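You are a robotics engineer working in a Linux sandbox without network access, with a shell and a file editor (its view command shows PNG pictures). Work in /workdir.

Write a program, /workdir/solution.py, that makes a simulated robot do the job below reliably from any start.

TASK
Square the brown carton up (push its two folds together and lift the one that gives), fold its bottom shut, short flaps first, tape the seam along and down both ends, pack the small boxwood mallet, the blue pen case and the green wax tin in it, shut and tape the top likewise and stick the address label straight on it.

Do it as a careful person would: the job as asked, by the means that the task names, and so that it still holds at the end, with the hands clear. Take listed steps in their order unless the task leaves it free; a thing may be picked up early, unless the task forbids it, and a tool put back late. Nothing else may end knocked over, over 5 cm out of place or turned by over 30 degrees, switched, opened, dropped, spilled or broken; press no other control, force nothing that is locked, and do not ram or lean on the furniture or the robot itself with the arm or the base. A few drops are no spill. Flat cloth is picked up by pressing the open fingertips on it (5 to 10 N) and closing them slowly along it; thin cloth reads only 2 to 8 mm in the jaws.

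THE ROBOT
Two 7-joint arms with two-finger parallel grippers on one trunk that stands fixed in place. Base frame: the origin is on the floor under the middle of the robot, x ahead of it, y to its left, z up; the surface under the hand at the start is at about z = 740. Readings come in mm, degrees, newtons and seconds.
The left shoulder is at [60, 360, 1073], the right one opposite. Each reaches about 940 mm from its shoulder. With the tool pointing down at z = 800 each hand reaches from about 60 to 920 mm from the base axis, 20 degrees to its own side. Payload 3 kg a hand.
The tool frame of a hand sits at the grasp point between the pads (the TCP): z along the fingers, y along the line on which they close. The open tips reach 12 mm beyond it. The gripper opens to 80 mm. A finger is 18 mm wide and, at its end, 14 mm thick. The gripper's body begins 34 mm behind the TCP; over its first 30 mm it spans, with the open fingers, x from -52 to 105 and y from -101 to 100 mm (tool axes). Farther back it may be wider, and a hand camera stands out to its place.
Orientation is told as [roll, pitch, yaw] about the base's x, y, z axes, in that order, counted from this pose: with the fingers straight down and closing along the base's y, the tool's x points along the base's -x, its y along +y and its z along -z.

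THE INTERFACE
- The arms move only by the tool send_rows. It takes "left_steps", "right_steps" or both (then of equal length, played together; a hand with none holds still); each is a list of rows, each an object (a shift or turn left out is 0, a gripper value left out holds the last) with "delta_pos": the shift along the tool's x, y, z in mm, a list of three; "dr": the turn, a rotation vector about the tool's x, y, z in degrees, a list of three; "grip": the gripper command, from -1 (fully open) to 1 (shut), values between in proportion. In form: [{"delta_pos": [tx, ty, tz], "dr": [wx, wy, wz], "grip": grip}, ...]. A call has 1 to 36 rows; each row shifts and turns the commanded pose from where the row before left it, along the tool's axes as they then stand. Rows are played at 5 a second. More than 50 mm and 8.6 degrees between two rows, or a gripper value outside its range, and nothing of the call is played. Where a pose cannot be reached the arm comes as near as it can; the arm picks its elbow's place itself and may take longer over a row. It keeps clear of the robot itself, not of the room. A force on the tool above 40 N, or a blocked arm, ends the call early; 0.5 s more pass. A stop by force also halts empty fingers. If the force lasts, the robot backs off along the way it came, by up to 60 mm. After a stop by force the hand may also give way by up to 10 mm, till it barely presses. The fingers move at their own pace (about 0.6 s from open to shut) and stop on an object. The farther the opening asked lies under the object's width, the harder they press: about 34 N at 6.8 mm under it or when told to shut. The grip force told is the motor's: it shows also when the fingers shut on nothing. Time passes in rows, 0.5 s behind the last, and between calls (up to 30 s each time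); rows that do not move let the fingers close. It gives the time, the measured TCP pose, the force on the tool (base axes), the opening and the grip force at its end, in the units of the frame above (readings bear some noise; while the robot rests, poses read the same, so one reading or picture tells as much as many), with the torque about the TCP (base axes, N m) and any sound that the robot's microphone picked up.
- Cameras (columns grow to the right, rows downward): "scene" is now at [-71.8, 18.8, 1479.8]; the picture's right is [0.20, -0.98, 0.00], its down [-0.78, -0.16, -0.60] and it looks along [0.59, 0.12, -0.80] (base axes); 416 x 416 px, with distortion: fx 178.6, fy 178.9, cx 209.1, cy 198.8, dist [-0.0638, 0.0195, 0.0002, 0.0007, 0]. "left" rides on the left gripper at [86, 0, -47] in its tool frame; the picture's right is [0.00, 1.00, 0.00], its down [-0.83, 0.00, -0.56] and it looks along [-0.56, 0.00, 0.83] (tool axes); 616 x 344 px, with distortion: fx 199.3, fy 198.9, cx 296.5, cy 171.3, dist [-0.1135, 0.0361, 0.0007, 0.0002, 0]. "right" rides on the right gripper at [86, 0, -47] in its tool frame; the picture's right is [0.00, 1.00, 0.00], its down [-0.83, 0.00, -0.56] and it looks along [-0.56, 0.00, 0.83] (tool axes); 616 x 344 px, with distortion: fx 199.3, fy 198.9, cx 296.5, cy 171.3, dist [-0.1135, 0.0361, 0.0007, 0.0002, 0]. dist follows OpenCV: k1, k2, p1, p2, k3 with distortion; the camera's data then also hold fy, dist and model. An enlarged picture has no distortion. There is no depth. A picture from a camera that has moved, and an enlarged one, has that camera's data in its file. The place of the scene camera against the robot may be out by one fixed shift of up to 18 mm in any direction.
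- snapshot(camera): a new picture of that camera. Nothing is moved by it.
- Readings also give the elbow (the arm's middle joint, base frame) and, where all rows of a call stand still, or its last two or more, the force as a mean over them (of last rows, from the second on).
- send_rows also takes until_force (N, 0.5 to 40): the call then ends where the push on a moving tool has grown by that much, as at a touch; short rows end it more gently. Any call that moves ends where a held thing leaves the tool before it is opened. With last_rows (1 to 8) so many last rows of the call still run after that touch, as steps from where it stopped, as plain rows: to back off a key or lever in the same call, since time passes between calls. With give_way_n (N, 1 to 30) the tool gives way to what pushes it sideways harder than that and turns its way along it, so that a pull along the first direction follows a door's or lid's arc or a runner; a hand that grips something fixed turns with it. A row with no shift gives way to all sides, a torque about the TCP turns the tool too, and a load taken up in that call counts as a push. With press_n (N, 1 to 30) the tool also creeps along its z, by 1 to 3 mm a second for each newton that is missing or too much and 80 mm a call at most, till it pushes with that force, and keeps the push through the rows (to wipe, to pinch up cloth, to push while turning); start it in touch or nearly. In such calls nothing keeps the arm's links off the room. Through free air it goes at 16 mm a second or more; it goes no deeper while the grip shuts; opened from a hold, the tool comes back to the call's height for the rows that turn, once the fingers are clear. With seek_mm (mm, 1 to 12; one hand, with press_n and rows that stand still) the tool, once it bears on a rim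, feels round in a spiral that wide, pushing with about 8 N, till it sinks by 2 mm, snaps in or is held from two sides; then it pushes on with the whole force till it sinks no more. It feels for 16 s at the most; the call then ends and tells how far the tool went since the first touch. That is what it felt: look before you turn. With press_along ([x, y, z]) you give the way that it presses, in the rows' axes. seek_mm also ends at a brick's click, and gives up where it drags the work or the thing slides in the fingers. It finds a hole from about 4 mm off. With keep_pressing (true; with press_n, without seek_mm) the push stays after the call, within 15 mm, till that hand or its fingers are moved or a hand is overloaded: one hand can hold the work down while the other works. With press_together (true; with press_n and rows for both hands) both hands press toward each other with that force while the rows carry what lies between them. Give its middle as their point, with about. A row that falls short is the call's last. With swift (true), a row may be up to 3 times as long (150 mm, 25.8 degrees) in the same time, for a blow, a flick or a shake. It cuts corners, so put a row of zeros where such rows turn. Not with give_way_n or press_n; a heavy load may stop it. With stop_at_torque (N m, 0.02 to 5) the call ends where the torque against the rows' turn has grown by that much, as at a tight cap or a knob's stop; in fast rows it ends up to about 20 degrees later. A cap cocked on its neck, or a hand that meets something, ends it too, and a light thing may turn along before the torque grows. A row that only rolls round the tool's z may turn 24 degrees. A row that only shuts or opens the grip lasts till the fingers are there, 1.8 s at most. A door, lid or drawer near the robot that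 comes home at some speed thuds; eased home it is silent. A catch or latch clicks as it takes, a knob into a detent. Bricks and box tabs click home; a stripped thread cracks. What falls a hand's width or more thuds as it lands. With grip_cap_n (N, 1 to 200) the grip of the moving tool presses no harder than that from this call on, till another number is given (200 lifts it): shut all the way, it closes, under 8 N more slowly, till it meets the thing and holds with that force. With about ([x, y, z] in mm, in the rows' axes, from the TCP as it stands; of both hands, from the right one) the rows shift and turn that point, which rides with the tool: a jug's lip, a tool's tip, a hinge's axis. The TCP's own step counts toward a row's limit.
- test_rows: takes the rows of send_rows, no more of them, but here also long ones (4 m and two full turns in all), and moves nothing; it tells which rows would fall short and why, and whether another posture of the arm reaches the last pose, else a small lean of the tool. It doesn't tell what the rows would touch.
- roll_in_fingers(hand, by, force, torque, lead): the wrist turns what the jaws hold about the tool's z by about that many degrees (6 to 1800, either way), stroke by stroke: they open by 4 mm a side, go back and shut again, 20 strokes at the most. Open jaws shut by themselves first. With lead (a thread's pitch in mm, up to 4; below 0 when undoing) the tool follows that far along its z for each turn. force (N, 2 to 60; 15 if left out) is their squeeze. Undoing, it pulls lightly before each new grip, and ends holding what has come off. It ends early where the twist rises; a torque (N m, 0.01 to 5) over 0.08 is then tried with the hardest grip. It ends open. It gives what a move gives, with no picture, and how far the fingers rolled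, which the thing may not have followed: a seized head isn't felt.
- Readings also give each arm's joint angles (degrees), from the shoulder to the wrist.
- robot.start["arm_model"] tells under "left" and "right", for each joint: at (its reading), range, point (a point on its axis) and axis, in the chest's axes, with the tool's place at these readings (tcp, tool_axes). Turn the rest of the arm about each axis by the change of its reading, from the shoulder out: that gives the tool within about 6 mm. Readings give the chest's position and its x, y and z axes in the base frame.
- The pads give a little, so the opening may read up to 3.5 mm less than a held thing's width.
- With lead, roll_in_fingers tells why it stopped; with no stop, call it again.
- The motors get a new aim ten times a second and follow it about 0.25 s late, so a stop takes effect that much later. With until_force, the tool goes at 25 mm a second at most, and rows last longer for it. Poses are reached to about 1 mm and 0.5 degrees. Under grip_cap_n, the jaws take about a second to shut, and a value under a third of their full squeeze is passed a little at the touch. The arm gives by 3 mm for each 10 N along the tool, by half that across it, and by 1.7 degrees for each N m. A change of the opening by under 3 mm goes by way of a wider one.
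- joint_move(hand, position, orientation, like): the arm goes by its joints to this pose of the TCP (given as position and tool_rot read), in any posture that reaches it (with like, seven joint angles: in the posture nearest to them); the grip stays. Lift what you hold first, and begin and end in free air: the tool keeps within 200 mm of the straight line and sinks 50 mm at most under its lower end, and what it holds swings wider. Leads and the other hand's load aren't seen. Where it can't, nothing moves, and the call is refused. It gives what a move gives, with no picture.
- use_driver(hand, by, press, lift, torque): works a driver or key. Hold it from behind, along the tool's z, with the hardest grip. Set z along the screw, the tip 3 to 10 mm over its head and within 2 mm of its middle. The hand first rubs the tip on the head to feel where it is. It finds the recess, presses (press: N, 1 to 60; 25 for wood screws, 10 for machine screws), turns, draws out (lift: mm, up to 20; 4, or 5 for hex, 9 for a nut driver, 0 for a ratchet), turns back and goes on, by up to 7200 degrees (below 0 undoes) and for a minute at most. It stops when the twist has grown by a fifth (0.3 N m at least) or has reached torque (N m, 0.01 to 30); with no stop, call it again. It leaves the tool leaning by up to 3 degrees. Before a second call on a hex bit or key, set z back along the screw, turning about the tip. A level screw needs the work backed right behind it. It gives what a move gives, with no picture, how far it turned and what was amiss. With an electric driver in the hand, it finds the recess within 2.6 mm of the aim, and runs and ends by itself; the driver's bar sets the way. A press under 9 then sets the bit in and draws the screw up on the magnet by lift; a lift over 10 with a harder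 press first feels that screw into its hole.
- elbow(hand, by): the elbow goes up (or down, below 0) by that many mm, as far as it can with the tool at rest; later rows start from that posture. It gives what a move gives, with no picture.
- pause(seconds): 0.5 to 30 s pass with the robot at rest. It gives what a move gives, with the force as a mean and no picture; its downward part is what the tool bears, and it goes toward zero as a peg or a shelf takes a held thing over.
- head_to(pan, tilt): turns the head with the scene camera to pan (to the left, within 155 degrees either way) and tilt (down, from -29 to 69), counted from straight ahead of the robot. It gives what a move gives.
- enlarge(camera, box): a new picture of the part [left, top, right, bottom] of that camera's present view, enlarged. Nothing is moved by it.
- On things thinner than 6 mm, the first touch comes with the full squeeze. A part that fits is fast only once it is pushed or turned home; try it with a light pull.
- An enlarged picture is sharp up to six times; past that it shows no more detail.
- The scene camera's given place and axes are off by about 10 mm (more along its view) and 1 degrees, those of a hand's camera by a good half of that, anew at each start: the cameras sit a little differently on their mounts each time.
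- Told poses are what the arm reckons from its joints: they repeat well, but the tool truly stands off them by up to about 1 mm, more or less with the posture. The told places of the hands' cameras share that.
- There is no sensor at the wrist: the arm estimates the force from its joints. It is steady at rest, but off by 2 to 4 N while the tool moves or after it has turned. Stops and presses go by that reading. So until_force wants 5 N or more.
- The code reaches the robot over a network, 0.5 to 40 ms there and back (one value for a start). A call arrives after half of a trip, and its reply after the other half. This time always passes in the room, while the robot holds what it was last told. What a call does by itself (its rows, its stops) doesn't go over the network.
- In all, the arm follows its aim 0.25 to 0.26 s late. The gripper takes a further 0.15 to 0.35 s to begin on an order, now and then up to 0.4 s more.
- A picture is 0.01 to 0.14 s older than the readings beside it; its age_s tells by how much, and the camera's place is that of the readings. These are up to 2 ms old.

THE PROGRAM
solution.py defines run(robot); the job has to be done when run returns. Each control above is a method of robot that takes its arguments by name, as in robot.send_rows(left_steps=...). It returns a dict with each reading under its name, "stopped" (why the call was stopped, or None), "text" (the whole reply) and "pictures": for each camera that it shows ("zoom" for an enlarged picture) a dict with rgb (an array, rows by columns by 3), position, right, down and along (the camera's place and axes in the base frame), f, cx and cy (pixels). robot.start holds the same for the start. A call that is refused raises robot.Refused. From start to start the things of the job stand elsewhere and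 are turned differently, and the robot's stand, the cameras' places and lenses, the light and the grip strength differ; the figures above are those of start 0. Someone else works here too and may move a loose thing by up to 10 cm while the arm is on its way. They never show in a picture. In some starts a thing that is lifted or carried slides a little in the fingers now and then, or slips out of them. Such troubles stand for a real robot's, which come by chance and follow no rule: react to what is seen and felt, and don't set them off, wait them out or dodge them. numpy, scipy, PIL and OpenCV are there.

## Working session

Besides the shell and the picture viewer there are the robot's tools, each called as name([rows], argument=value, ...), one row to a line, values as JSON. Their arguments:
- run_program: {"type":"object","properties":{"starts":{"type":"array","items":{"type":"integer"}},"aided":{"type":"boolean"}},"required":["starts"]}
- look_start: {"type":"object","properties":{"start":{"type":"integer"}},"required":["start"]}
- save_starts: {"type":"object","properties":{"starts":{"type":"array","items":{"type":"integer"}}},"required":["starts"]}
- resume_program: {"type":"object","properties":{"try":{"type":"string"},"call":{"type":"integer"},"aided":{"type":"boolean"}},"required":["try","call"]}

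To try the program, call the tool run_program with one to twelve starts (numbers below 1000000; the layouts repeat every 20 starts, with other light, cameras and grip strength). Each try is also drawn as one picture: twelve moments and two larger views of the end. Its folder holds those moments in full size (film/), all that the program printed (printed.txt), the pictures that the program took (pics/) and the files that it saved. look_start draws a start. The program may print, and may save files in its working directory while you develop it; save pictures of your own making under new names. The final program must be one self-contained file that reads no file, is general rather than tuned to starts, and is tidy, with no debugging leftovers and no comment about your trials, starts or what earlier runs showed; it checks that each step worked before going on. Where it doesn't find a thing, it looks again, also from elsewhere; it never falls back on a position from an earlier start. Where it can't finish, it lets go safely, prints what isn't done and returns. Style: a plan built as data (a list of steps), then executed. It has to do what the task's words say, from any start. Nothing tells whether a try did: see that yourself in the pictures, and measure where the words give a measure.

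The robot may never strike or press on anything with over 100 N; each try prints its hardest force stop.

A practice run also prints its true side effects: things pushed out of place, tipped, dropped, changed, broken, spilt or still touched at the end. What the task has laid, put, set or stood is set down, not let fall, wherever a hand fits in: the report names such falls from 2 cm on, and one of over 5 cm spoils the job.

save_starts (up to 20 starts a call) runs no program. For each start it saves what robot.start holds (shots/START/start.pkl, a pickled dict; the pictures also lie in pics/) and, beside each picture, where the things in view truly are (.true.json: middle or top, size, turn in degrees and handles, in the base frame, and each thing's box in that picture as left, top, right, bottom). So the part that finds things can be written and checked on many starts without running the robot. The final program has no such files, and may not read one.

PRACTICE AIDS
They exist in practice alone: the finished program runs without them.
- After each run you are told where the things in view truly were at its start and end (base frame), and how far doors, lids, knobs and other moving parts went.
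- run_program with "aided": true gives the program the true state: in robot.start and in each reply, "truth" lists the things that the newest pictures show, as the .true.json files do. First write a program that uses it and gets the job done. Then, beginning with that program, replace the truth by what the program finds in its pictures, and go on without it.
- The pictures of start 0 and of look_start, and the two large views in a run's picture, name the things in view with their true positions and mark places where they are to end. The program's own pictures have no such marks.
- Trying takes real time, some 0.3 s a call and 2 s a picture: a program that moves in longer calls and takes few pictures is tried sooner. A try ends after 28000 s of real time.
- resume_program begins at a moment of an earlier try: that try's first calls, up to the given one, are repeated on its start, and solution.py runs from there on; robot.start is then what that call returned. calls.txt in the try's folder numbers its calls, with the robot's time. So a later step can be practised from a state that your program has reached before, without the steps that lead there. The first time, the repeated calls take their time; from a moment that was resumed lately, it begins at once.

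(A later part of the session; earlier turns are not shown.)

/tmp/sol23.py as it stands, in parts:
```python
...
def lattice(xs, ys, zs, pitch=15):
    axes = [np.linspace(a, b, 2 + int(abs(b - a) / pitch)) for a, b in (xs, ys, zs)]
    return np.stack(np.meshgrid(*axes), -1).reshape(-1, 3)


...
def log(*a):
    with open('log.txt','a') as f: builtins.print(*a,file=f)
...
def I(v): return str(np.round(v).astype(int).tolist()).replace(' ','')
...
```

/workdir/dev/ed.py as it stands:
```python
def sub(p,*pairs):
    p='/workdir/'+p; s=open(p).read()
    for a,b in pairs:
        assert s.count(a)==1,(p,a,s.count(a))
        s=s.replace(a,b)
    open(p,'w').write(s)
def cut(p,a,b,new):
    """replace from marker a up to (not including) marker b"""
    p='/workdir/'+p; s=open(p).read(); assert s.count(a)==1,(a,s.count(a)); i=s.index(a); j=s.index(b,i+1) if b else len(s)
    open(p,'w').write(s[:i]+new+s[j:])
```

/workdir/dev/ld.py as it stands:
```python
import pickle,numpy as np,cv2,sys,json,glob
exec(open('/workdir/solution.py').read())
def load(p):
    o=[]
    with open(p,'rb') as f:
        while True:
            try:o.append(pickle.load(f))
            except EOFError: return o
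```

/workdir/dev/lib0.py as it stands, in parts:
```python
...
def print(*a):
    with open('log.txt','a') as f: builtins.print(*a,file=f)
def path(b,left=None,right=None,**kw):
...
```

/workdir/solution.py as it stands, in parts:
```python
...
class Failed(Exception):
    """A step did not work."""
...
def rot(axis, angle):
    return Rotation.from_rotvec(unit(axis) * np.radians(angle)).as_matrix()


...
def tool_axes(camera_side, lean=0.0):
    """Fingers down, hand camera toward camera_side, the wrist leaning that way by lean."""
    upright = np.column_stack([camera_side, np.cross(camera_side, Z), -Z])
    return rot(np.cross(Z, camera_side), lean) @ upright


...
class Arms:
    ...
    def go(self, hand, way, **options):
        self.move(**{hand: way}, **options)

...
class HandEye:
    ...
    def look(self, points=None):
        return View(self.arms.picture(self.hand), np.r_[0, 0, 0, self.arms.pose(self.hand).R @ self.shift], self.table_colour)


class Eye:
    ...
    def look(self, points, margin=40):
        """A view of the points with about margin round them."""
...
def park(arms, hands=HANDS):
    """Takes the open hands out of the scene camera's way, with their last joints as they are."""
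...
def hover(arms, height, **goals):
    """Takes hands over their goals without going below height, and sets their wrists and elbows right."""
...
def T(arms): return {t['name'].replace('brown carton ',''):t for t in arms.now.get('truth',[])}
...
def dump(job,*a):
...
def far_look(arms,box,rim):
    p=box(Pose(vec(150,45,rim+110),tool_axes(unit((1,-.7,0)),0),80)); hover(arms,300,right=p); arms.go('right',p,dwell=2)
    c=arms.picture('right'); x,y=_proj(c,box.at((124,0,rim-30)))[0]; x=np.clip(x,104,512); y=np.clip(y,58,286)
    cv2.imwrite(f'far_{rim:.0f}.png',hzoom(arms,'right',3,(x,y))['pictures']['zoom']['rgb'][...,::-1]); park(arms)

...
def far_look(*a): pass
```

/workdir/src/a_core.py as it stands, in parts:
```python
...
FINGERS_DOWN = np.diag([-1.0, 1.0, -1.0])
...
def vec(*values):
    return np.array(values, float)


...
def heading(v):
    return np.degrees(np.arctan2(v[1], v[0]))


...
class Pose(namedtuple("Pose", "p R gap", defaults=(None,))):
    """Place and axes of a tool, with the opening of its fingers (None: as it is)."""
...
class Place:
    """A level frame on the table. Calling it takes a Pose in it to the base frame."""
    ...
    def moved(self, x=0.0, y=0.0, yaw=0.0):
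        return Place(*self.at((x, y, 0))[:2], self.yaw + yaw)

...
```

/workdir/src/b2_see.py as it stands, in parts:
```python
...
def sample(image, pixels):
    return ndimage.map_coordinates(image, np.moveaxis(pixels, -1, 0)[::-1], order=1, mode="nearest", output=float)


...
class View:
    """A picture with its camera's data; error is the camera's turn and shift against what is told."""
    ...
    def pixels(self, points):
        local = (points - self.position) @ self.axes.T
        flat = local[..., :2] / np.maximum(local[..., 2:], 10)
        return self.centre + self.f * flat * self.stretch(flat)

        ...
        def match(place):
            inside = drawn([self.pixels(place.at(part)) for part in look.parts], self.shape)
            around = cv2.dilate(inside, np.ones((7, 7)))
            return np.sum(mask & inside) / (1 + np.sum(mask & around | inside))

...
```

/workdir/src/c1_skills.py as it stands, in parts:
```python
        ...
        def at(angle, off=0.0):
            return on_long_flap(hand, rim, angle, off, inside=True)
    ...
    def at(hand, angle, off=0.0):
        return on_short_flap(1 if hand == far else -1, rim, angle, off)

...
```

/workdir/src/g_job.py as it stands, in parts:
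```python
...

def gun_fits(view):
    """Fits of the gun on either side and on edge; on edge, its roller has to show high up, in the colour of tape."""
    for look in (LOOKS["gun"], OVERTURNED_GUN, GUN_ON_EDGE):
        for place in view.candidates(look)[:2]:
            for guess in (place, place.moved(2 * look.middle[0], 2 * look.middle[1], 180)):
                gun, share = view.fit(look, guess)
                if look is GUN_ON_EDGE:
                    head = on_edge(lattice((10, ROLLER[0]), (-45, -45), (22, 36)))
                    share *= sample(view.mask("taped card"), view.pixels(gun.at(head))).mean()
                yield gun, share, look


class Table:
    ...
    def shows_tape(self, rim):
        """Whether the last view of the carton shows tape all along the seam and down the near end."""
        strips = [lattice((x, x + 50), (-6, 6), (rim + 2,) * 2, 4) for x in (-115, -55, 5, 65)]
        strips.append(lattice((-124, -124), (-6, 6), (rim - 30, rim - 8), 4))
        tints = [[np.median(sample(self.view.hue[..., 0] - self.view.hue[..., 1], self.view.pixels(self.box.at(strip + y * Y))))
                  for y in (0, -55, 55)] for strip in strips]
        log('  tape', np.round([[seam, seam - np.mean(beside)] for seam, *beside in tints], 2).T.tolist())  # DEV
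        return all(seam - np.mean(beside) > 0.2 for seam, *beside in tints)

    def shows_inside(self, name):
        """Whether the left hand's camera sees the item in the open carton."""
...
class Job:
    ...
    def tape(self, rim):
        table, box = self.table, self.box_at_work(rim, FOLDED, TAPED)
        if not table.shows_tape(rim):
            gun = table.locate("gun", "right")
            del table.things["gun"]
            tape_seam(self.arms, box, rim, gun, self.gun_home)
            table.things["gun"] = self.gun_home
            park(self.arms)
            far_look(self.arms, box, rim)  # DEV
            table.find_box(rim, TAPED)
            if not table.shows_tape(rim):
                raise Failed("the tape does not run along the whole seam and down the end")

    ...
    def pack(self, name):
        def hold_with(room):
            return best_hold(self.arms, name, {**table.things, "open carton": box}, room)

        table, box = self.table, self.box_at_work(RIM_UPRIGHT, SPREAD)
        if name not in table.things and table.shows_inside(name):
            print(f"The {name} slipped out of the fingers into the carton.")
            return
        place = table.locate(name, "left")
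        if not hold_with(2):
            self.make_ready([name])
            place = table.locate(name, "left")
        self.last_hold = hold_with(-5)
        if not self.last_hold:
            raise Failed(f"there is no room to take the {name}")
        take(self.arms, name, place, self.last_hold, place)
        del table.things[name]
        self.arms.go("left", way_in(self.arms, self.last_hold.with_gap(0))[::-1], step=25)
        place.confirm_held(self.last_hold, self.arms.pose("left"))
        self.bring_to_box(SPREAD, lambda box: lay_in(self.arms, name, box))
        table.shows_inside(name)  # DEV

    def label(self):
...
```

```bash
cd /workdir; sed '/^def feel/,/^@cache/d;/^def take(/,/^def carry(/d' src/d_pack.py; cat src/e_label.py; dev/mk; python3 - <<'E'
import ast,re,collections
s=open('/workdir/solution.py').read(); t=ast.parse(s)
w=collections.Counter(re.findall(r'\w+',s))
for n in ast.walk(t):
    if isinstance(n,(ast.FunctionDef,ast.ClassDef)) and w[n.name]<2: print('unused',n.name)
    if isinstance(n,ast.alias) and w[n.name]<2 and not n.asname: print('unused',n.name)
    if isinstance(n,ast.Name) and isinstance(n.ctx,ast.Store) and w[n.id]<2: print('unused',n.id)
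    if isinstance(n,ast.FunctionDef):
        L={x.id for x in ast.walk(n) if isinstance(x,ast.Name) and isinstance(x.ctx,ast.Load)}
        for a in [a.arg for a in n.args.args]+[x.id for x in ast.walk(n) if isinstance(x,ast.Name) and isinstance(x.ctx,ast.Store)]:
            if a not in L and a not in('_','self'): print('unused in',n.name,a)
print(sum(len(l)>120 for l in s.split('\n')), len(s.split('\n')))
E
which black yapf autopep8 ruff
```

```text
# ---------------------------------------------------------------- packing

def on_lid(gap):
    return Pose(vec(0, 7.5, 37), tool_axes(Y, -7), gap)


def on_mallet(x, axis_height, roll, lean, gap):
    R = rot(X, roll) @ tool_axes(X, lean)
    return Pose(vec(x, 0, axis_height) - 3.5 * R[:, 2], R, gap)


# holds: poses of the hand in the item's Place to pack it with; more_holds: others that will do to shift it;
# touches: poses to drag it with; turns: turns of that Place that leave the item alike; laid: the hand in the
# carton's Place as it lets go. The hand fits in only along the carton, so the pen case goes in crosswise with the tin
# on it, and the mallet beside them.
Item = namedtuple("Item", "widths holds more_holds touches turns laid")
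ITEMS = {
    "pen case": Item((40, 24), [Pose(vec(0, 0, 20), tool_axes(X, -23), 66)],
                     [Pose(vec(x, 0, 20), tool_axes(X, lean), 66) for x in (0, -25, 25) for lean in (-12, 0)],
                     [on_lid(70)], (0, 180), Pose(vec(14, 8, 38), tool_axes(Y, -23))),
    "tin": Item((55,), [Pose(vec(0, 0, 20), tool_axes(X, -5), 80)], [Pose(vec(0, 0, 20), tool_axes(X, -20), 80)],
                [on_lid(4)], range(0, 360, 20), Pose(vec(14, -14, 53), tool_axes(Y, -9))),
    "mallet": Item((51, 23), [on_mallet(-34, 26.5, roll, 0, 70) for roll in (0, 16, -16)],
                   [on_mallet(20, 25, roll, 6, 44) for roll in (0, 22)] + [on_mallet(-34, 27, 12, -12, 70)],
                   [], (0,), Pose(vec(-42, 44, 53), rot(X, 24) @ tool_axes(X, -3))),
}


def margin_on_way_in(arms, point, axes):
    pose = Pose(vec(*point), np.reshape(axes, (3, 3)))
    return arms.model["left"].best_posture(way_in(arms, pose) + [pose])[0]


def good_poses(arms, poses, things, room):
    """Those of the left hand's poses that are within reach and have that room on the way in, the best first."""
    rated = [(min(clearance(hands_at(*way_in(arms, pose)[1:], pose), things), 30), pose)
             for pose in poses if 280 < np.linalg.norm(arms.model["left"].wrist(pose)) < REACH[1] + 10]
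    rated = [(free, margin_on_way_in(arms, tuple(pose.p), tuple(pose.R.flat)), pose) for free, pose in rated if free >= room]
    rated = [(free + 3 * min(margin, 10) + min(margin, 40) / 4, pose) for free, margin, pose in rated if margin > 3]
    return [pose for _, pose in sorted(rated, key=lambda entry: -entry[0])]


def best_hold(arms, name, things, room):
    item = ITEMS[name]
    holds = [things[name].moved(yaw=turn)(hold) for hold in item.holds for turn in item.turns]
    return next(iter(good_poses(arms, holds, without(things, name), room)), None)


def way_in(arms, hold):
    """Poses along the fingers' line toward hold. The first is far enough from the wall for the hand to turn."""
    top, *rest = (hold.plus(-back * hold.R[:, 2]) for back in (230, 130, 90, 55))
    return list(map(arms.model["left"].within_reach, (top.plus(min(0, 375 - top.p[1]) * Y), *rest), (340, 315, 295, 280)))


def whole_way(arms, place, pose, goal):
    """In to pose, along with the item from place to goal, and out again."""
    over = [place.toward(goal, share)(place.inside(pose)) for share in (0, 0.5, 1)]
    return way_in(arms, pose) + over + way_in(arms, over[-1])[:0:-1]


def come_to(arms, place, pose, goal):
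    hover(arms, 260, left=way_in(arms, pose)[0])
    arms.set_elbow("left", whole_way(arms, place, pose, goal))
    arms.go("left", way_in(arms, pose))
    place.confirm()


    take(arms, name, place, hold, goal)
    set_down(arms, goal(place.inside(hold)))


def carry_high(arms, name, place, hold, goal):
    take(arms, name, place, hold, goal)
    arms.go("left", [way_in(arms, pose.with_gap(0))[1] for pose in (hold, goal(place.inside(hold)))], step=20)
    set_down(arms, goal(place.inside(hold)))


def drag(arms, name, place, touch, goal):
    """Presses the fingertips on an item at touch and slides it to goal."""
    come_to(arms, place, touch, goal)
    feel(arms, "left", touch, 9)
    pressed = place.inside(arms.aim["left"])
    arms.go("left", [place.toward(goal, share)(pressed) for share in sweep(0, 1, 0.1)], step=8, turn=3)
    arms.go("left", way_in(arms, arms.aim["left"])[::-1])


def lay_in(arms, name, box):
    item = ITEMS[name]
    laid = box(item.laid)
    hover(arms, 240, left=laid)
    arms.set_elbow("left", [laid.plus(100 * Z), laid], (45, 35, 55))
    box.confirm()
    arms.go("left", laid.plus(90 * Z), step=20)
    arms.go("left", laid.plus(40 * Z), step=10)
    arms.go("left", laid.plus(20 * Z), step=5)
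    arms.try_move(laid, step=3, until_force=7)
    arms.check_hold("left", *item.widths)
    arms.grip("left", arms.gap("left") + 13)
    arms.shift("left", 30 * Z, step=10)
    arms.shift("left", 200 * Z)
    peek(arms, "left", "laid " + name)  # DEV


def put_back(arms, hold):
    way = way_in(arms, hold.with_gap(0))
    hover(arms, 240, left=way[0])
    arms.go("left", way)
    set_down(arms, hold)


# ---------------------------------------------------------------- the label

TOP = RIM_UPRIGHT + CARD / 2
LABEL_LENGTH = 114.0
STUCK_LABEL = Look("white", 180, (0, 0, TOP), [cuboid((-57, 57), (-38, 38), (TOP,))])
LABEL_END, LABEL_SIDE = 57.0, 43.5   # where its far end is laid in the carton's Place: on the left flap
LABEL_GRASPS = (1, -30), (-1, -30), (1, -43), (-1, -43)   # the camera's side and the wrist's lean


def pinching_label(x, y, z, grasp, pitch=35, gap=None):
    """One finger over the label and one under it."""
    side, lean = grasp
    return Pose(vec(x, y, z), rot(Y, pitch - 90) @ tool_axes(side * Y, side * lean), gap)


def way_to_label(feeder, grasp):
    return [feeder(pinching_label(x, 0, z, grasp, gap=36)) for x, z in ((-80, 220), (-80, 130), (-80, 84), (-52, 84))]


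@cache
def hand_at_label(feeder, grasp):
    return hands_at(*way_to_label(feeder, grasp)[1:])


def room_at_label(feeder, grasp, box):
    return min(clearance(hand_at_label(feeder, grasp), {"taped carton": box}), 10)


def take_label(arms, feeder, box):
    """Peels the label off by its free end; returns the grasp."""
    def way(grasp):
        picking = way_to_label(feeder, grasp)
        laying = box(pinching_label(LABEL_END - 76, LABEL_SIDE, TOP + 130, grasp))
        return picking + [picking[0].toward(laying, share) for share in sweep(0, 1, 0.1)] + [laying.plus(-100 * Z)]

    rated = {grasp: arms.model["left"].best_posture(way(grasp), rolls=ROLLS) for grasp in LABEL_GRASPS}
    grasp = max(rated, key=lambda key: min(rated[key][0], 12) + room_at_label(feeder, key, box))
    above, over, before, pinch = way_to_label(feeder, grasp)
    if not arms.swing("left", above, rated[grasp][1]):
        raise Failed("the left hand cannot come at the label")
    arms.go("left", [above, over], step=25)
    arms.go("left", before, step=20)
    for gap, rise in ((36, 0), (20, 1), (10, 4), (4, 6), (0, 7)):   # rising keeps the upper finger off the feeder
        arms.go("left", pinch.plus(rise * Z).with_gap(gap), step=6, dwell=2)
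    arms.holding.add("left")
    arms.go("left", [feeder(pinching_label(x, 0, z, grasp)) for x, z in ((-56, 99), (-57, 120), (-60, 160))], step=6)
    arms.go("left", above.plus(20 * Z).with_gap(0), step=20)
    return grasp


def on_label(box, x, z, gap=24, lean=26):
    R = tool_axes(X, lean)
    return box(Pose(vec(LABEL_END + x, LABEL_SIDE, TOP + z) - R @ vec(9, 0, 12), R, gap))


def lay_label(arms, box, grasp):
    """Lays the label from its far end, has the right hand press that end and draws the fingers off."""
    def at(x, z, pitch, gap=None):
        return box(pinching_label(LABEL_END + x, LABEL_SIDE, TOP + z, grasp, pitch, gap))

    arms.go("left", [at(-79, 135, 35), at(-79, 92, 35)], step=25, turn=5, dwell=3)
    box.confirm()
    arms.go("left", [at(-80, 77, 35), at(-90, 60, 42), at(-97, 45, 53)], step=4)
    hover(arms, 260, right=on_label(box, 30, 40))
    arms.go("right", [on_label(box, 30, 40), on_label(box, -11, 8)])
    arms.go("right", on_label(box, -11, -5), step=4, dwell=3)
    arms.go("left", at(-97, 45, 53, 14), dwell=3)
    arms.go("left", at(-122, 45, 56), step=3)
    arms.go("left", [at(-140, 62, 52), at(-140, 75, 52).plus(60 * Y)])
    arms.go("right", on_label(box, -11, 8), step=6)
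    arms.go("right", [on_label(box, 10, 40), on_label(box, 10, 70).plus(-160 * Y)])


def press_label(arms, box):
    hover(arms, TOP + 60, right=on_label(box, -6, 8, 8, 10))
    for gap, places in ((8, sweep(-6, -108, 13)), (44, sweep(-108, -6, 13))):
        arms.go("right", on_label(box, places[0], 8, gap, 10), dwell=2)
        arms.go("right", [on_label(box, x, z, gap, 10) for x in places for z in (6, 1, -4, -4, -4, 6)])
unused in drag name
unused __call__
unused in candidates patches
unused in look points
53 2042which: no black in (/usr/local/sbin:/usr/local/bin:/usr/sbin:/usr/bin:/sbin:/bin)
which: no yapf in (/usr/local/sbin:/usr/local/bin:/usr/sbin:/usr/bin:/sbin:/bin)
which: no autopep8 in (/usr/local/sbin:/usr/local/bin:/usr/sbin:/usr/bin:/sbin:/bin)
which: no ruff in (/usr/local/sbin:/usr/local/bin:/usr/sbin:/usr/bin:/sbin:/bin)
```

```bash
cd /workdir; python3 - <<'E'
import glob,re,collections
D=collections.defaultdict(list)
for f in glob.glob('runs/0[89]*/log.txt'):
    L=open(f).read().split('\n')
    for i,l in enumerate(L):
        m=re.match(r'  inside (.*) \[(\d+),(\d+)\]',l)
        if m and L[i+1].startswith('=='): D[m[1]].append(max(int(m[2]),int(m[3])))
for k,v in D.items(): print(k,len(v),sorted(v)[:6],max(v))
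H=[l for f in glob.glob('runs/093*/log.txt') for l in open(f) if l.startswith('  held')]
print(sorted(round(float(a)-max(float(b),float(c)),2) for a,b,c in (re.findall(r'\d\.\d*',l) for l in H))[:8])
E
grep -h "  handle\|  near" runs/093_*/log.txt | awk '/handle/{h=h" "$2} /near/{n=n" "$4} END{print h; print n}'; grep -h "^  label" runs/093_*/log.txt | awk '{printf "%s ",$3}'
python3 - <<'E'
import cv2,glob,numpy as np
F=sorted(glob.glob('/workdir/runs/093_*/far_*.png')); I=[cv2.resize(cv2.imread(f),(220,124)) for f in F]
I+= [I[0]*0]*(-len(I)%6)
cv2.imwrite('/workdir/view/g.png',np.vstack([np.hstack(I[i:i+6]) for i in range(0,len(I),6)]))
E
```

```text
pen case 41 [2167, 3566, 3579, 3615, 3650, 3680] 4410
tin 41 [1664, 2090, 2134, 2166, 2194, 2216] 2554
mallet 41 [5678, 5750, 5821, 5914, 5914, 5990] 6980
[0.02, 0.14, 0.14, 0.15, 0.15, 0.15, 0.16, 0.16]
 [-1,0,0] [0,-2,0] [4,1,0] [1,2,0] [-1,0,-5] [0,0,-2] [-1,1,-4] [0,0,-2] [-1,0,0] [-3,0,6] [1,1,1] [-2,0,1] [0,0,-2] [-1,0,-3] [-1,0,1] [-1,-1,1] [0,0,0] [-1,0,3] [-2,-1,-3] [0,0,-4] [-1,0,-2] [0,0,0]
 40.5 39.0 1.5 1.5 3.0 0 0 7.5 39.0 37.5 36.0 37.5 34.5 0 0 0 0 0 37.5 36.0 37.5 3.0
0.26 0.74 0.23 0.77 0.26 0.74 0.00 1.00 0.23 0.86 0.00 0.92 0.26 0.89 0.26 0.74 0.24 0.77 0.14 1.00 
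```

View /workdir/view/g.png

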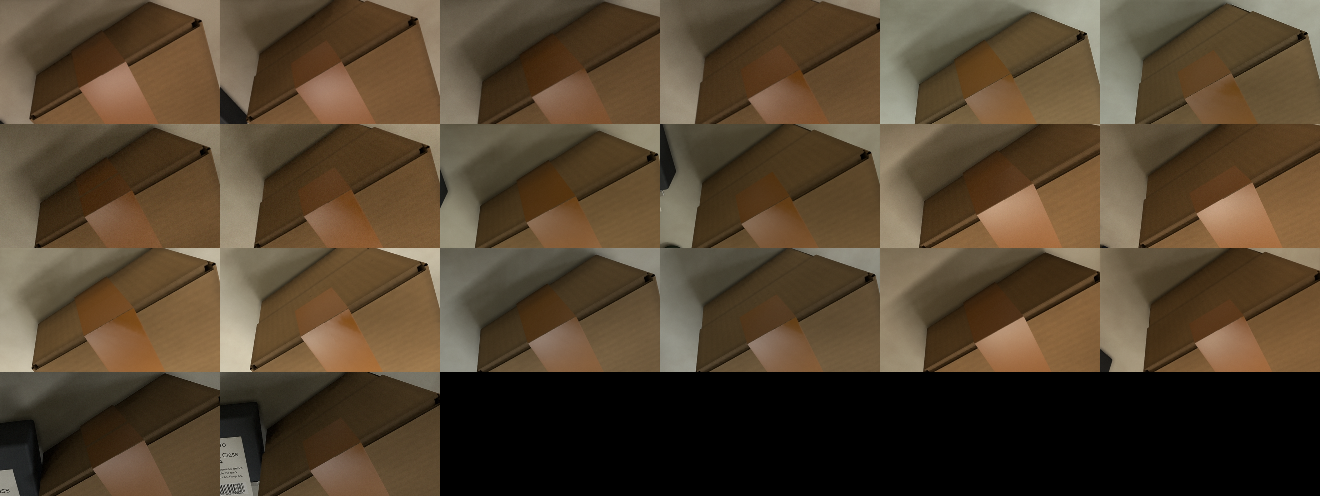

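```bash
cd /workdir; ls runs/093_start60/pics | grep right | head -30 | tr '\n' ' '; cat runs/093_start60/pics/$(ls runs/093_start60/pics | grep right.json | tail -1) | head -c 500; echo; grep -n far_look runs/093_start60/log.txt | cut -c1-80;  sed -n '255,258p' runs/093_start60/calls.txt | cut -c1-150
```

```text
000_right.json 000_right.png 005_right.json 005_right.png 192_right.json 192_right.png 197_right.json 197_right.png 202_right.json 202_right.png 203_right.json 203_right.png 274_right.json 274_right.png 472_right.json 472_right.png 477_right.json 477_right.png 482_right.json 482_right.png 483_right.json 483_right.png 551_right.json 551_right.png {"position": [749.8, -26.3, 1000.3], "right": [-0.6001, -0.7999, 0.0011], "down": [-0.6637, 0.4986, 0.5577], "along": [-0.4467, 0.3339, -0.83], "f": 199.3, "cx": 296.5, "cy": 171.3, "fy": 198.9, "dist": [-0.1135, 0.0361, 0.0007, 0.0002, 0], "model": "radial", "age_s": 0.036}
240:237 far_look t478 r[676,28,1037] F[-1,0,2] g80 
516:498 far_look t944 r[681,26,952] F[1,2,1] g80 
255 516.0 s send_rows
256 518.6 s send_rows
257 519.9 s send_rows
258 521.3 s send_rows
```

```bash
cd /workdir; cat > /tmp/h.py <<'E'
exec(open('/workdir/dev/ld.py').read())
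import re
out=[];null=[]
for d in sorted(glob.glob('/workdir/runs/09[13]_*')):
    col=load(d+'/state.pkl')[0]['eyes']['right']
    R=[json.loads(l) for l in open(d+'/replies.jsonl')]
    P=[(json.load(open(f)),f) for f in sorted(glob.glob(d+'/pics/*_right.json'))]
    for l in open(d+'/log.txt'):
        if ' far_look ' not in l: continue
        r=R[int(l.split()[0])-1]; p=Pose(vec(*r['right_position']),Rotation.from_euler('xyz',r['right_tool_rot'],degrees=True).as_matrix()@FINGERS_DOWN)
        c,f=min(P,key=lambda c:np.linalg.norm(c[0]['position']-p.p-p.R@vec(86,0,-47))); c['rgb']=cv2.imread(f[:-4]+'png')[...,::-1]
        rim=187 if p.p[2]>1000 else 103
        box=Place(*p.p[:2],heading(p.R[:,0])+35).moved(-150,-45)
        v=View(c,np.r_[0,0,0,p.R@col[0]],col[1]); t=v.hue[...,0]-v.hue[...,1]
        def tint(a,b):
            s=lattice((124,124),(-6,6),(rim-a,rim-b),4); m=[np.median(sample(t,v.pixels(box.at(s+y*Y)))) for y in (0,-55,55)]; return round(float(m[0]-np.mean(m[1:])),2)
        out.append(tint(30,8))
        if rim>150: null.append(tint(110,85))
print(sorted(out)); print(sorted(null))
E
python3 /tmp/h.py
```

```text
[0.34, 0.36, 0.39, 0.41, 0.42, 0.44, 0.45, 0.46, 0.46, 0.46, 0.47, 0.47, 0.47, 0.47, 0.48, 0.48, 0.48, 0.48, 0.48, 0.49, 0.49, 0.49, 0.5, 0.5, 0.5, 0.5, 0.51, 0.51, 0.52, 0.52, 0.53, 0.53, 0.54, 0.54, 0.54, 0.55, 0.55, 0.56, 0.58, 0.64]
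[-0.01, 0.0, 0.0, 0.0, 0.0, -0.0, 0.0, 0.0, 0.0, 0.0, 0.01, 0.01, 0.01, 0.01, 0.01, 0.01, 0.01, 0.01, 0.02, 0.02, 0.03]
```

```bash
cd /workdir; cat > /tmp/p.py <<'E'
import sys; sys.path.insert(0,'/workdir/dev')
from ed import sub
sub('src/g_job.py',
('''        strips.append(lattice((-124, -124), (-6, 6), (rim - 30, rim - 8), 4))
        tints = [[np.median(sample(self.view.hue[..., 0] - self.view.hue[..., 1], self.view.pixels(self.box.at(strip + y * Y))))
                  for y in (0, -55, 55)] for strip in strips]
        log('  tape', np.round([[seam, seam - np.mean(beside)] for seam, *beside in tints], 2).T.tolist())  # DEV
        return all(seam - np.mean(beside) > 0.2 for seam, *beside in tints)
''','''        return all(tape_at(self.view, self.box, strip) for strip in (*strips, end_strip(-1, rim)))

    def shows_whole_tape(self, rim):
        """As shows_tape, with a look of the right hand's camera at the far end."""
        if not self.shows_tape(rim):
            return False
        beyond = self.box(Pose(vec(150, 45, rim + 110), tool_axes(rot(Z, -35) @ X), 80))
        hover(self.arms, 300, right=beyond)
        self.arms.go("right", beyond, dwell=2)
        view = self.eyes["right"].look()
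        park(self.arms)
        return tape_at(view, self.box, end_strip(1, rim))
'''),
('''def gun_fits(view):''','''def end_strip(end, rim):
    return lattice((124 * end,) * 2, (-6, 6), (rim - 30, rim - 8), 4)


def tape_at(view, box, strip):
    """Whether a strip of points on the carton shows redder than the card beside it."""
    redness = view.hue[..., 0] - view.hue[..., 1]
    on, *beside = (np.median(sample(redness, view.pixels(box.at(strip + y * Y)))) for y in (0, -55, 55))
    log('  tape %.2f' % (on - np.mean(beside)))  # DEV
    return on - np.mean(beside) > 0.2


def gun_fits(view):'''),
('''        if not table.shows_tape(rim):
            gun =''','''        if not table.shows_whole_tape(rim):
            gun ='''),
('''            far_look(self.arms, box, rim)  # DEV
''',''),
('''            if not table.shows_tape(rim):
                raise Failed("the tape does not run along the whole seam and down the end")''','''            if not table.shows_whole_tape(rim):
                raise Failed("the tape does not run along the whole seam and down both ends")'''),
('''        table.shows_inside(name)  # DEV
''','''        if not table.shows_inside(name):
            raise Failed(f"the {name} does not show in the carton")
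'''))
E
python3 /tmp/p.py
cat > dev/fmt.py <<'E'
"""Wraps the lines of solution.py at 120 columns; the syntax tree must stay the same."""
import ast,io,tokenize
P='/workdir/solution.py'; src=open(P).read(); tree=ast.dump(ast.parse(src)); W=120; skip=set()
while True:
    L=src.split('\n'); n=next((i for i,l in enumerate(L) if len(l)>W and l not in skip),None)
    if n is None: break
    stack=[]; C=[]; T=list(tokenize.generate_tokens(io.StringIO(src).readline)); infor=[]
    for i,t in enumerate(T):
        if t.start[0]>n+1: break
        here=t.start[0]==n+1
        if here and stack and T[i-1].start[0]==n+1 and t.type not in (tokenize.NL,tokenize.COMMENT) and not infor:
            kind=0 if t.string=='for' else 1 if T[i-1].string==',' else 1.5 if t.string in('if','and','or') else 3 if t.string=='+' else None
            if kind is not None and t.start[1]<=W and stack[-1]+len(L[n])-t.start[1]<=W: C.append((len(stack)*2+kind-t.start[1]/60,t.start[1],stack[-1]))
        if t.type==tokenize.OP and t.string in '([{': stack.append(t.end[1])
        if t.type==tokenize.OP and t.string in ')]}': stack.pop()
        if t.type==tokenize.NAME and t.string in('for','lambda'): infor=[t.string]
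        if t.string in('in',':'): infor=[]
    if not C: skip.add(L[n]); print('LONG',L[n]); continue
    _,c,ind=min(C); L[n:n+1]=[L[n][:c].rstrip(),' '*ind+L[n][c:]]; src='\n'.join(L)
assert ast.dump(ast.parse(src))==tree
open(P,'w').write(src)
E
dev/mk; python3 dev/fmt.py
```

```text
LONG         """How far the arm, led from joints through way, is at each pose from its limits, straight joints and the wall."""
LONG     """The flattest pitch of the gun that leaves the arm room at the near wall, or None. A flat gun pries the jaws less."""
LONG     """The next move on the stray gun's way home, as a skill and its arguments; gun is None if only its roll is made out."""
```

```bash
cd /workdir; cat > /tmp/p.py <<'E'
import sys; sys.path.insert(0,'/workdir/dev')
from ed import sub
sub('src/a_core.py',('How far the arm, led from joints through way, is at each pose from its limits, straight joints and the wall.','How far the arm, led from joints through way, keeps from its limits, straight joints and the wall.'))
sub('src/c1_skills.py',('The flattest pitch of the gun that leaves the arm room at the near wall, or None. A flat gun pries the jaws less.','The flattest pitch that leaves the arm room at the near wall, or None. A flat gun pries the jaws less.'))
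sub('src/f_room.py',("The next move on the stray gun's way home, as a skill and its arguments; gun is None if only its roll is made out.","The stray gun's next move toward home, as a skill and its arguments; gun is None if only its roll shows."))
E
python3 /tmp/p.py; dev/mk; python3 dev/fmt.py; python3 -c "exec(open('solution.py').read())"; grep -n "DEV\|log(\|open(\|truth\|peek" solution.py; grep -n "#" solution.py | grep -v "# -----" | cut -d'#' -f2- | cut -c1-130; python3 - <<'E'
import ast,builtins,symtable
s=open('/workdir/solution.py').read(); g={}; exec(s,g)
def walk(t):
    for x in t.get_symbols():
        if x.is_global() and x.is_referenced() and x.get_name() not in g and not hasattr(builtins,x.get_name()): print('undefined',t.get_name(),x.get_name())
    for c in t.get_children(): walk(c)
walk(symtable.symtable(s,'s','exec'))
E
cp -r src dev/bak_12; cp solution.py dev/clean_12.py; md5sum solution.py
```

```text
424:# Hues are log(red / green) and log(blue / green), less those of the table.
508:        logs = np.log(self.rgb / table_colour)
 a wall runs along the robot's left side
 from a shoulder to its wrist
 of the upper arm and of the forearm
 rows that run into the stop would throw the elbow out
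 A block is (x, y, half length, half width, corner radius, height) in its thing's Place.
 x toward the handle
 from the label's middle, x away from its free end
 from its foot
 from its near left corner: the walls
 Hues are log(red / green) and log(blue / green), less those of the table.
 How a thing looks: its colour, the turn after which it looks alike, the point that shows
 in the middle of its patch of colour, and its convex parts.
 With its side plate up, the gun shows little more of its blue than the handle.
 On edge, the gun stands on its roll and its tail, with the side plate to the right of its Place.
 The dark parts of an open hand, in its tool frame: both pads and the camera.
 from the middle to the walls' middle planes
 height of the upper long flaps' creases
 the short flaps' creases lie this much lower
 The gun's frame as it lies: x toward its head, y toward the side of its roll.
 A push on the roller may turn the handle in the jaws, which it pries open by 1 mm for each 5 degrees, till the
 gun bears on a finger: with the jaws right at the roll, that is at once one way and after 30 degrees the other.
 of the overturned gun
 how far under the rim the roller begins and ends; the tape reaches a little farther
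 as the handle turns in the jaws, the roller rises
 6 N on the roller
 The flat carton's Place: its middle, x away from the bottom flaps. The right fold is the one that gives.
 keeps the wrists bent close to the trunk
 pins the carton to the table
 holds: poses of the hand in the item's Place to pack it with; more_holds: others that will do to shift it;
 touches: poses to drag it with; turns: turns of that Place that leave the item alike; laid: the hand in the
 carton's Place as it lets go. The hand fits in only along the carton, so the pen case goes in crosswise with the tin
 on it, and the mallet beside them.
 where its far end is laid in the carton's Place: on the left flap
 the camera's side and the wrist's lean
 rising keeps the upper finger off the feeder
 the near edges are rounded off
 How far the long and the short flaps on top stand folded inward.
 its edge is as brown as card
undefined top x
undefined top lean
undefined top roll
1fb3f9239aecb8ce3433316b1b8fc9a1  solution.py
```

run_program(starts=[100,101,102,103,104,105,106,107,108,109,110,111], aided=false)

```text
start 100: the program ran to its end; ended at 1026 s after 533 calls; force stops 1, the hardest at 48 N; side effects: none; picture: runs/096_start100/film.png
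truly, at the start (base frame, mm): brown carton middle [410.0, -5.0, 742.0], turned -90.0 degrees; small boxwood mallet middle [299.0, 252.0, 765.0], turned 0.0 degrees; brown carton inside top [365.0, -5.0, 828.0], turned -90.0 degrees; blue pen case middle [463.0, 255.0, 752.0], turned -88.0 degrees; green wax tin middle [385.0, 210.0, 752.0], turned -90.0 degrees; address label middle [570.0, 235.0, 815.0], turned -90.0 degrees; brown carton left top flap middle [500.0, 30.0, 749.0], turned to 0.0 degrees (shut 90.0, open 0.0); brown carton front top flap middle [504.0, -5.0, 742.0], turned to 0.0 degrees (shut 90.0, open 0.0); label feeder middle [596.0, 235.0, 777.0], turned -90.0 degrees; brown carton back top flap middle [504.0, -175.0, 752.0], turned to 0.0 degrees (shut 90.0, open 0.0); brown carton left wall middle [410.0, 30.0, 749.0], turned to 2.0 degrees (shut 90.0, open 0.0); brown carton back wall middle [410.0, -175.0, 752.0], turned to 178.0 degrees (shut 90.0, open 0.0); leaflet middle [809.0, -290.0, 873.0], turned -90.0 degrees; brown carton left bottom flap middle [320.0, 30.0, 749.0], turned to 0.0 degrees (shut 90.0, open 0.0); brown carton front bottom flap middle [316.0, -5.0, 742.0], turned to 0.0 degrees (shut 90.0, open 0.0); brown carton back bottom flap middle [316.0, -175.0, 752.0], turned to 0.0 degrees (shut 90.0, open 0.0)
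truly, at the end (base frame, mm): brown carton middle [528.0, 74.0, 792.0], turned 0.0 degrees; small boxwood mallet middle [514.0, 34.0, 778.0], turned -95.0 degrees; brown carton inside top [528.0, -13.0, 748.0], turned 0.0 degrees; blue pen case middle [542.0, -10.0, 755.0], turned 90.0 degrees; green wax tin middle [541.0, -29.0, 779.0], turned -161.0 degrees; address label middle [526.0, 31.0, 845.0], turned -90.0 degrees; blue tape gun middle [407.0, -420.0, 769.0], turned 15.0 degrees; label feeder middle [596.0, 235.0, 777.0], turned -90.0 degrees; brown carton back top flap middle [528.0, -57.0, 843.0], turned to 89.5 degrees (shut 90.0, open 0.0); brown carton back wall middle [528.0, -100.0, 792.0], turned to 90.2 degrees (shut 90.0, open 0.0); brown carton front top flap middle [528.0, 30.0, 843.0], turned to 90.0 degrees (shut 90.0, open 0.0); brown carton left top flap middle [449.0, -13.0, 839.0], turned to 89.8 degrees (shut 90.0, open 0.0)
truly, parts that move: brown carton left top flap turns from 90 (shut) to 0 (open) degrees: 0 at the start, 0 to 108.3 on the way, 89.8 at the end; brown carton front top flap turns from 90 (shut) to 0 (open) degrees: 0 at the start, -54.4 to 90.2 on the way, 90 at the end; brown carton back top flap turns from 90 (shut) to 0 (open) degrees: 0 at the start, -50.3 to 90.2 on the way, 89.5 at the end; brown carton left wall turns from 90 (shut) to 0 (open) degrees: 2 at the start, 2 to 135 on the way, 89.8 at the end; brown carton back wall turns from 90 (shut) to 0 (open) degrees: 178 at the start, 45 to 178 on the way, 90.2 at the end; brown carton left bottom flap turns from 90 (shut) to 0 (open) degrees: 0 at the start, 0 to 107.1 on the way, 89.7 at the end; brown carton front bottom flap turns from 90 (shut) to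 0 (open) degrees: 0 at the start, -49.1 to 90.3 on the way, 90 at the end; brown carton back bottom flap turns from 90 (shut) to 0 (open) degrees: 0 at the start, -49.5 to 90.3 on the way, 90 at the end
Trouble in 'square the carton up': stopped in row 22 (right hand): the force on the tool passed its limit at 48 N (the readings are from after the stop); the commanded pose is now the measured one

start 101: the program ran to its end; ended at 976 s after 483 calls; force stops 1, the hardest at 43 N; side effects: none; picture: runs/096_start101/film.png
truly, at the start (base frame, mm): small boxwood mallet middle [490.0, 254.0, 765.0], turned -1.0 degrees; brown carton inside top [514.0, 1.0, 828.0], turned -95.0 degrees; blue pen case middle [696.0, 211.0, 752.0], turned -95.0 degrees; green wax tin middle [611.0, 173.0, 752.0], turned -71.0 degrees; address label middle [826.0, 132.0, 815.0], turned -80.0 degrees; brown carton back wall middle [543.0, -173.0, 752.0], turned to 178.0 degrees (shut 90.0, open 0.0); brown carton back top flap middle [637.0, -181.0, 752.0], turned to 0.0 degrees (shut 90.0, open 0.0); brown carton back bottom flap middle [450.0, -164.0, 752.0], turned to 0.0 degrees (shut 90.0, open 0.0); brown carton front top flap middle [652.0, -12.0, 742.0], turned to 0.0 degrees (shut 90.0, open 0.0); brown carton left wall middle [561.0, 32.0, 749.0], turned to 2.0 degrees (shut 90.0, open 0.0); brown carton front bottom flap middle [465.0, 5.0, 742.0], turned to 0.0 degrees (shut 90.0, open 0.0); brown carton left top flap middle [651.0, 24.0, 749.0], turned to 0.0 degrees (shut 90.0, open 0.0); brown carton left bottom flap middle [472.0, 40.0, 749.0], turned to 0.0 degrees (shut 90.0, open 0.0); blue tape gun middle [710.0, -427.0, 769.0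], turned 10.0 degrees
truly, at the end (base frame, mm): brown carton middle [595.0, 15.0, 792.0], turned -2.0 degrees; small boxwood mallet middle [579.0, -27.0, 778.0], turned -93.0 degrees; brown carton inside top [592.0, -72.0, 748.0], turned -2.0 degrees; blue pen case middle [605.0, -68.0, 755.0], turned 87.0 degrees; green wax tin middle [605.0, -85.0, 779.0], turned -104.0 degrees; address label middle [593.0, -26.0, 845.0], turned -93.0 degrees; brown carton back top flap middle [591.0, -116.0, 843.0], turned to 89.9 degrees (shut 90.0, open 0.0); brown carton left top flap middle [513.0, -69.0, 839.0], turned to 89.9 degrees (shut 90.0, open 0.0); brown carton back wall middle [589.0, -159.0, 792.0], turned to 90.1 degrees (shut 90.0, open 0.0); brown carton left wall middle [470.0, -68.0, 792.0], turned to 89.9 degrees (shut 90.0, open 0.0)
truly, parts that move: brown carton back wall turns from 90 (shut) to 0 (open) degrees: 178 at the start, 45 to 178 on the way, 90.1 at the end; brown carton back top flap turns from 90 (shut) to 0 (open) degrees: 0 at the start, -50 to 90.3 on the way, 89.9 at the end; brown carton back bottom flap turns from 90 (shut) to 0 (open) degrees: 0 at the start, -49.7 to 90.3 on the way, 90 at the end; brown carton front top flap turns from 90 (shut) to 0 (open) degrees: 0 at the start, -55.6 to 90.3 on the way, 90.2 at the end; brown carton left wall turns from 90 (shut) to 0 (open) degrees: 2 at the start, 2 to 135 on the way, 89.9 at the end; brown carton front bottom flap turns from 90 (shut) to 0 (open) degrees: 0 at the start, -49.8 to 90.3 on the way, 90 at the end; brown carton left top flap turns from 90 (shut) to 0 (open) degrees: 0 at the start, 0 to 108.2 on the way, 89.9 at the end; brown carton left bottom flap turns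 from 90 (shut) to 0 (open) degrees: 0 at the start, 0 to 107.6 on the way, 89.7 at the end
Trouble in 'square the carton up': stopped in row 23 (right hand): the force on the tool passed its limit at 43 N (the readings are from after the stop); the commanded pose is now the measured one

start 102: the program ran to its end; ended at 1148 s after 607 calls; force stops 0; side effects: none; picture: runs/096_start102/film.png
truly, at the start (base frame, mm): brown carton middle [374.0, 97.0, 742.0], turned -85.0 degrees; small boxwood mallet middle [290.0, 345.0, 765.0], turned -11.0 degrees; brown carton inside top [329.0, 93.0, 828.0], turned -85.0 degrees; blue pen case middle [497.0, 493.0, 752.0], turned -22.0 degrees; green wax tin middle [430.0, 314.0, 752.0], turned -117.0 degrees; address label middle [549.0, 287.0, 815.0], turned -105.0 degrees; label feeder middle [574.0, 280.0, 777.0], turned -105.0 degrees; brown carton left top flap middle [460.0, 139.0, 749.0], turned to 0.0 degrees (shut 90.0, open 0.0); brown carton front top flap middle [467.0, 104.0, 742.0], turned to 0.0 degrees (shut 90.0, open 0.0); brown carton back top flap middle [481.0, -65.0, 752.0], turned to 0.0 degrees (shut 90.0, open 0.0); brown carton left wall middle [371.0, 132.0, 749.0], turned to 2.0 degrees (shut 90.0, open 0.0); brown carton back wall middle [387.0, -73.0, 752.0], turned to 178.0 degrees (shut 90.0, open 0.0); brown carton left bottom flap middle [281.0, 124.0, 749.0], turned to 0.0 degrees (shut 90.0, open 0.0); brown carton front bottom flap middle [280.0, 89.0, 742.0], turned to 0.0 degrees (shut 90.0, open 0.0); leaflet middle [800.0, -191.0, 873.0], turned -85.0 degrees
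truly, at the end (base frame, mm): brown carton middle [501.0, 124.0, 792.0], turned -2.0 degrees; small boxwood mallet middle [486.0, 78.0, 778.0], turned -93.0 degrees; brown carton inside top [499.0, 37.0, 748.0], turned -2.0 degrees; blue pen case middle [514.0, 43.0, 756.0], turned -92.0 degrees; green wax tin middle [514.0, 22.0, 780.0], turned 150.0 degrees; address label middle [498.0, 81.0, 845.0], turned -92.0 degrees; blue tape gun middle [453.0, -310.0, 769.0], turned 12.0 degrees; label feeder middle [574.0, 280.0, 777.0], turned -105.0 degrees; brown carton front top flap middle [500.0, 81.0, 843.0], turned to 90.2 degrees (shut 90.0, open 0.0); brown carton left top flap middle [420.0, 40.0, 839.0], turned to 89.9 degrees (shut 90.0, open 0.0); brown carton back top flap middle [497.0, -6.0, 843.0], turned to 89.6 degrees (shut 90.0, open 0.0); brown carton back wall middle [496.0, -50.0, 792.0], turned to 90.0 degrees (shut 90.0, open 0.0)
truly, parts that move: brown carton left top flap turns from 90 (shut) to 0 (open) degrees: 0 at the start, 0 to 108 on the way, 89.9 at the end; brown carton front top flap turns from 90 (shut) to 0 (open) degrees: 0 at the start, -54.5 to 90.3 on the way, 90.2 at the end; brown carton back top flap turns from 90 (shut) to 0 (open) degrees: 0 at the start, -50.7 to 90.3 on the way, 89.6 at the end; brown carton left wall turns from 90 (shut) to 0 (open) degrees: 2 at the start, 2 to 135 on the way, 90 at the end; brown carton back wall turns from 90 (shut) to 0 (open) degrees: 178 at the start, 45 to 178 on the way, 90 at the end; brown carton left bottom flap turns from 90 (shut) to 0 (open) degrees: 0 at the start, 0 to 106.5 on the way, 89.7 at the end; brown carton front bottom flap turns from 90 (shut) to 0 (open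) degrees: 0 at the start, -49.7 to 90.3 on the way, 90 at the end; brown carton back bottom flap turns from 90 (shut) to 0 (open) degrees: 0 at the start, -50.1 to 90.3 on the way, 90 at the end
Trouble in 'tape the top': stopped in row 17 (right hand): the held thing left the tool; the commanded pose is now the measured one

start 103: the program ran to its end; ended at 1090 s after 533 calls; force stops 0; side effects: none; picture: runs/096_start103/film.png
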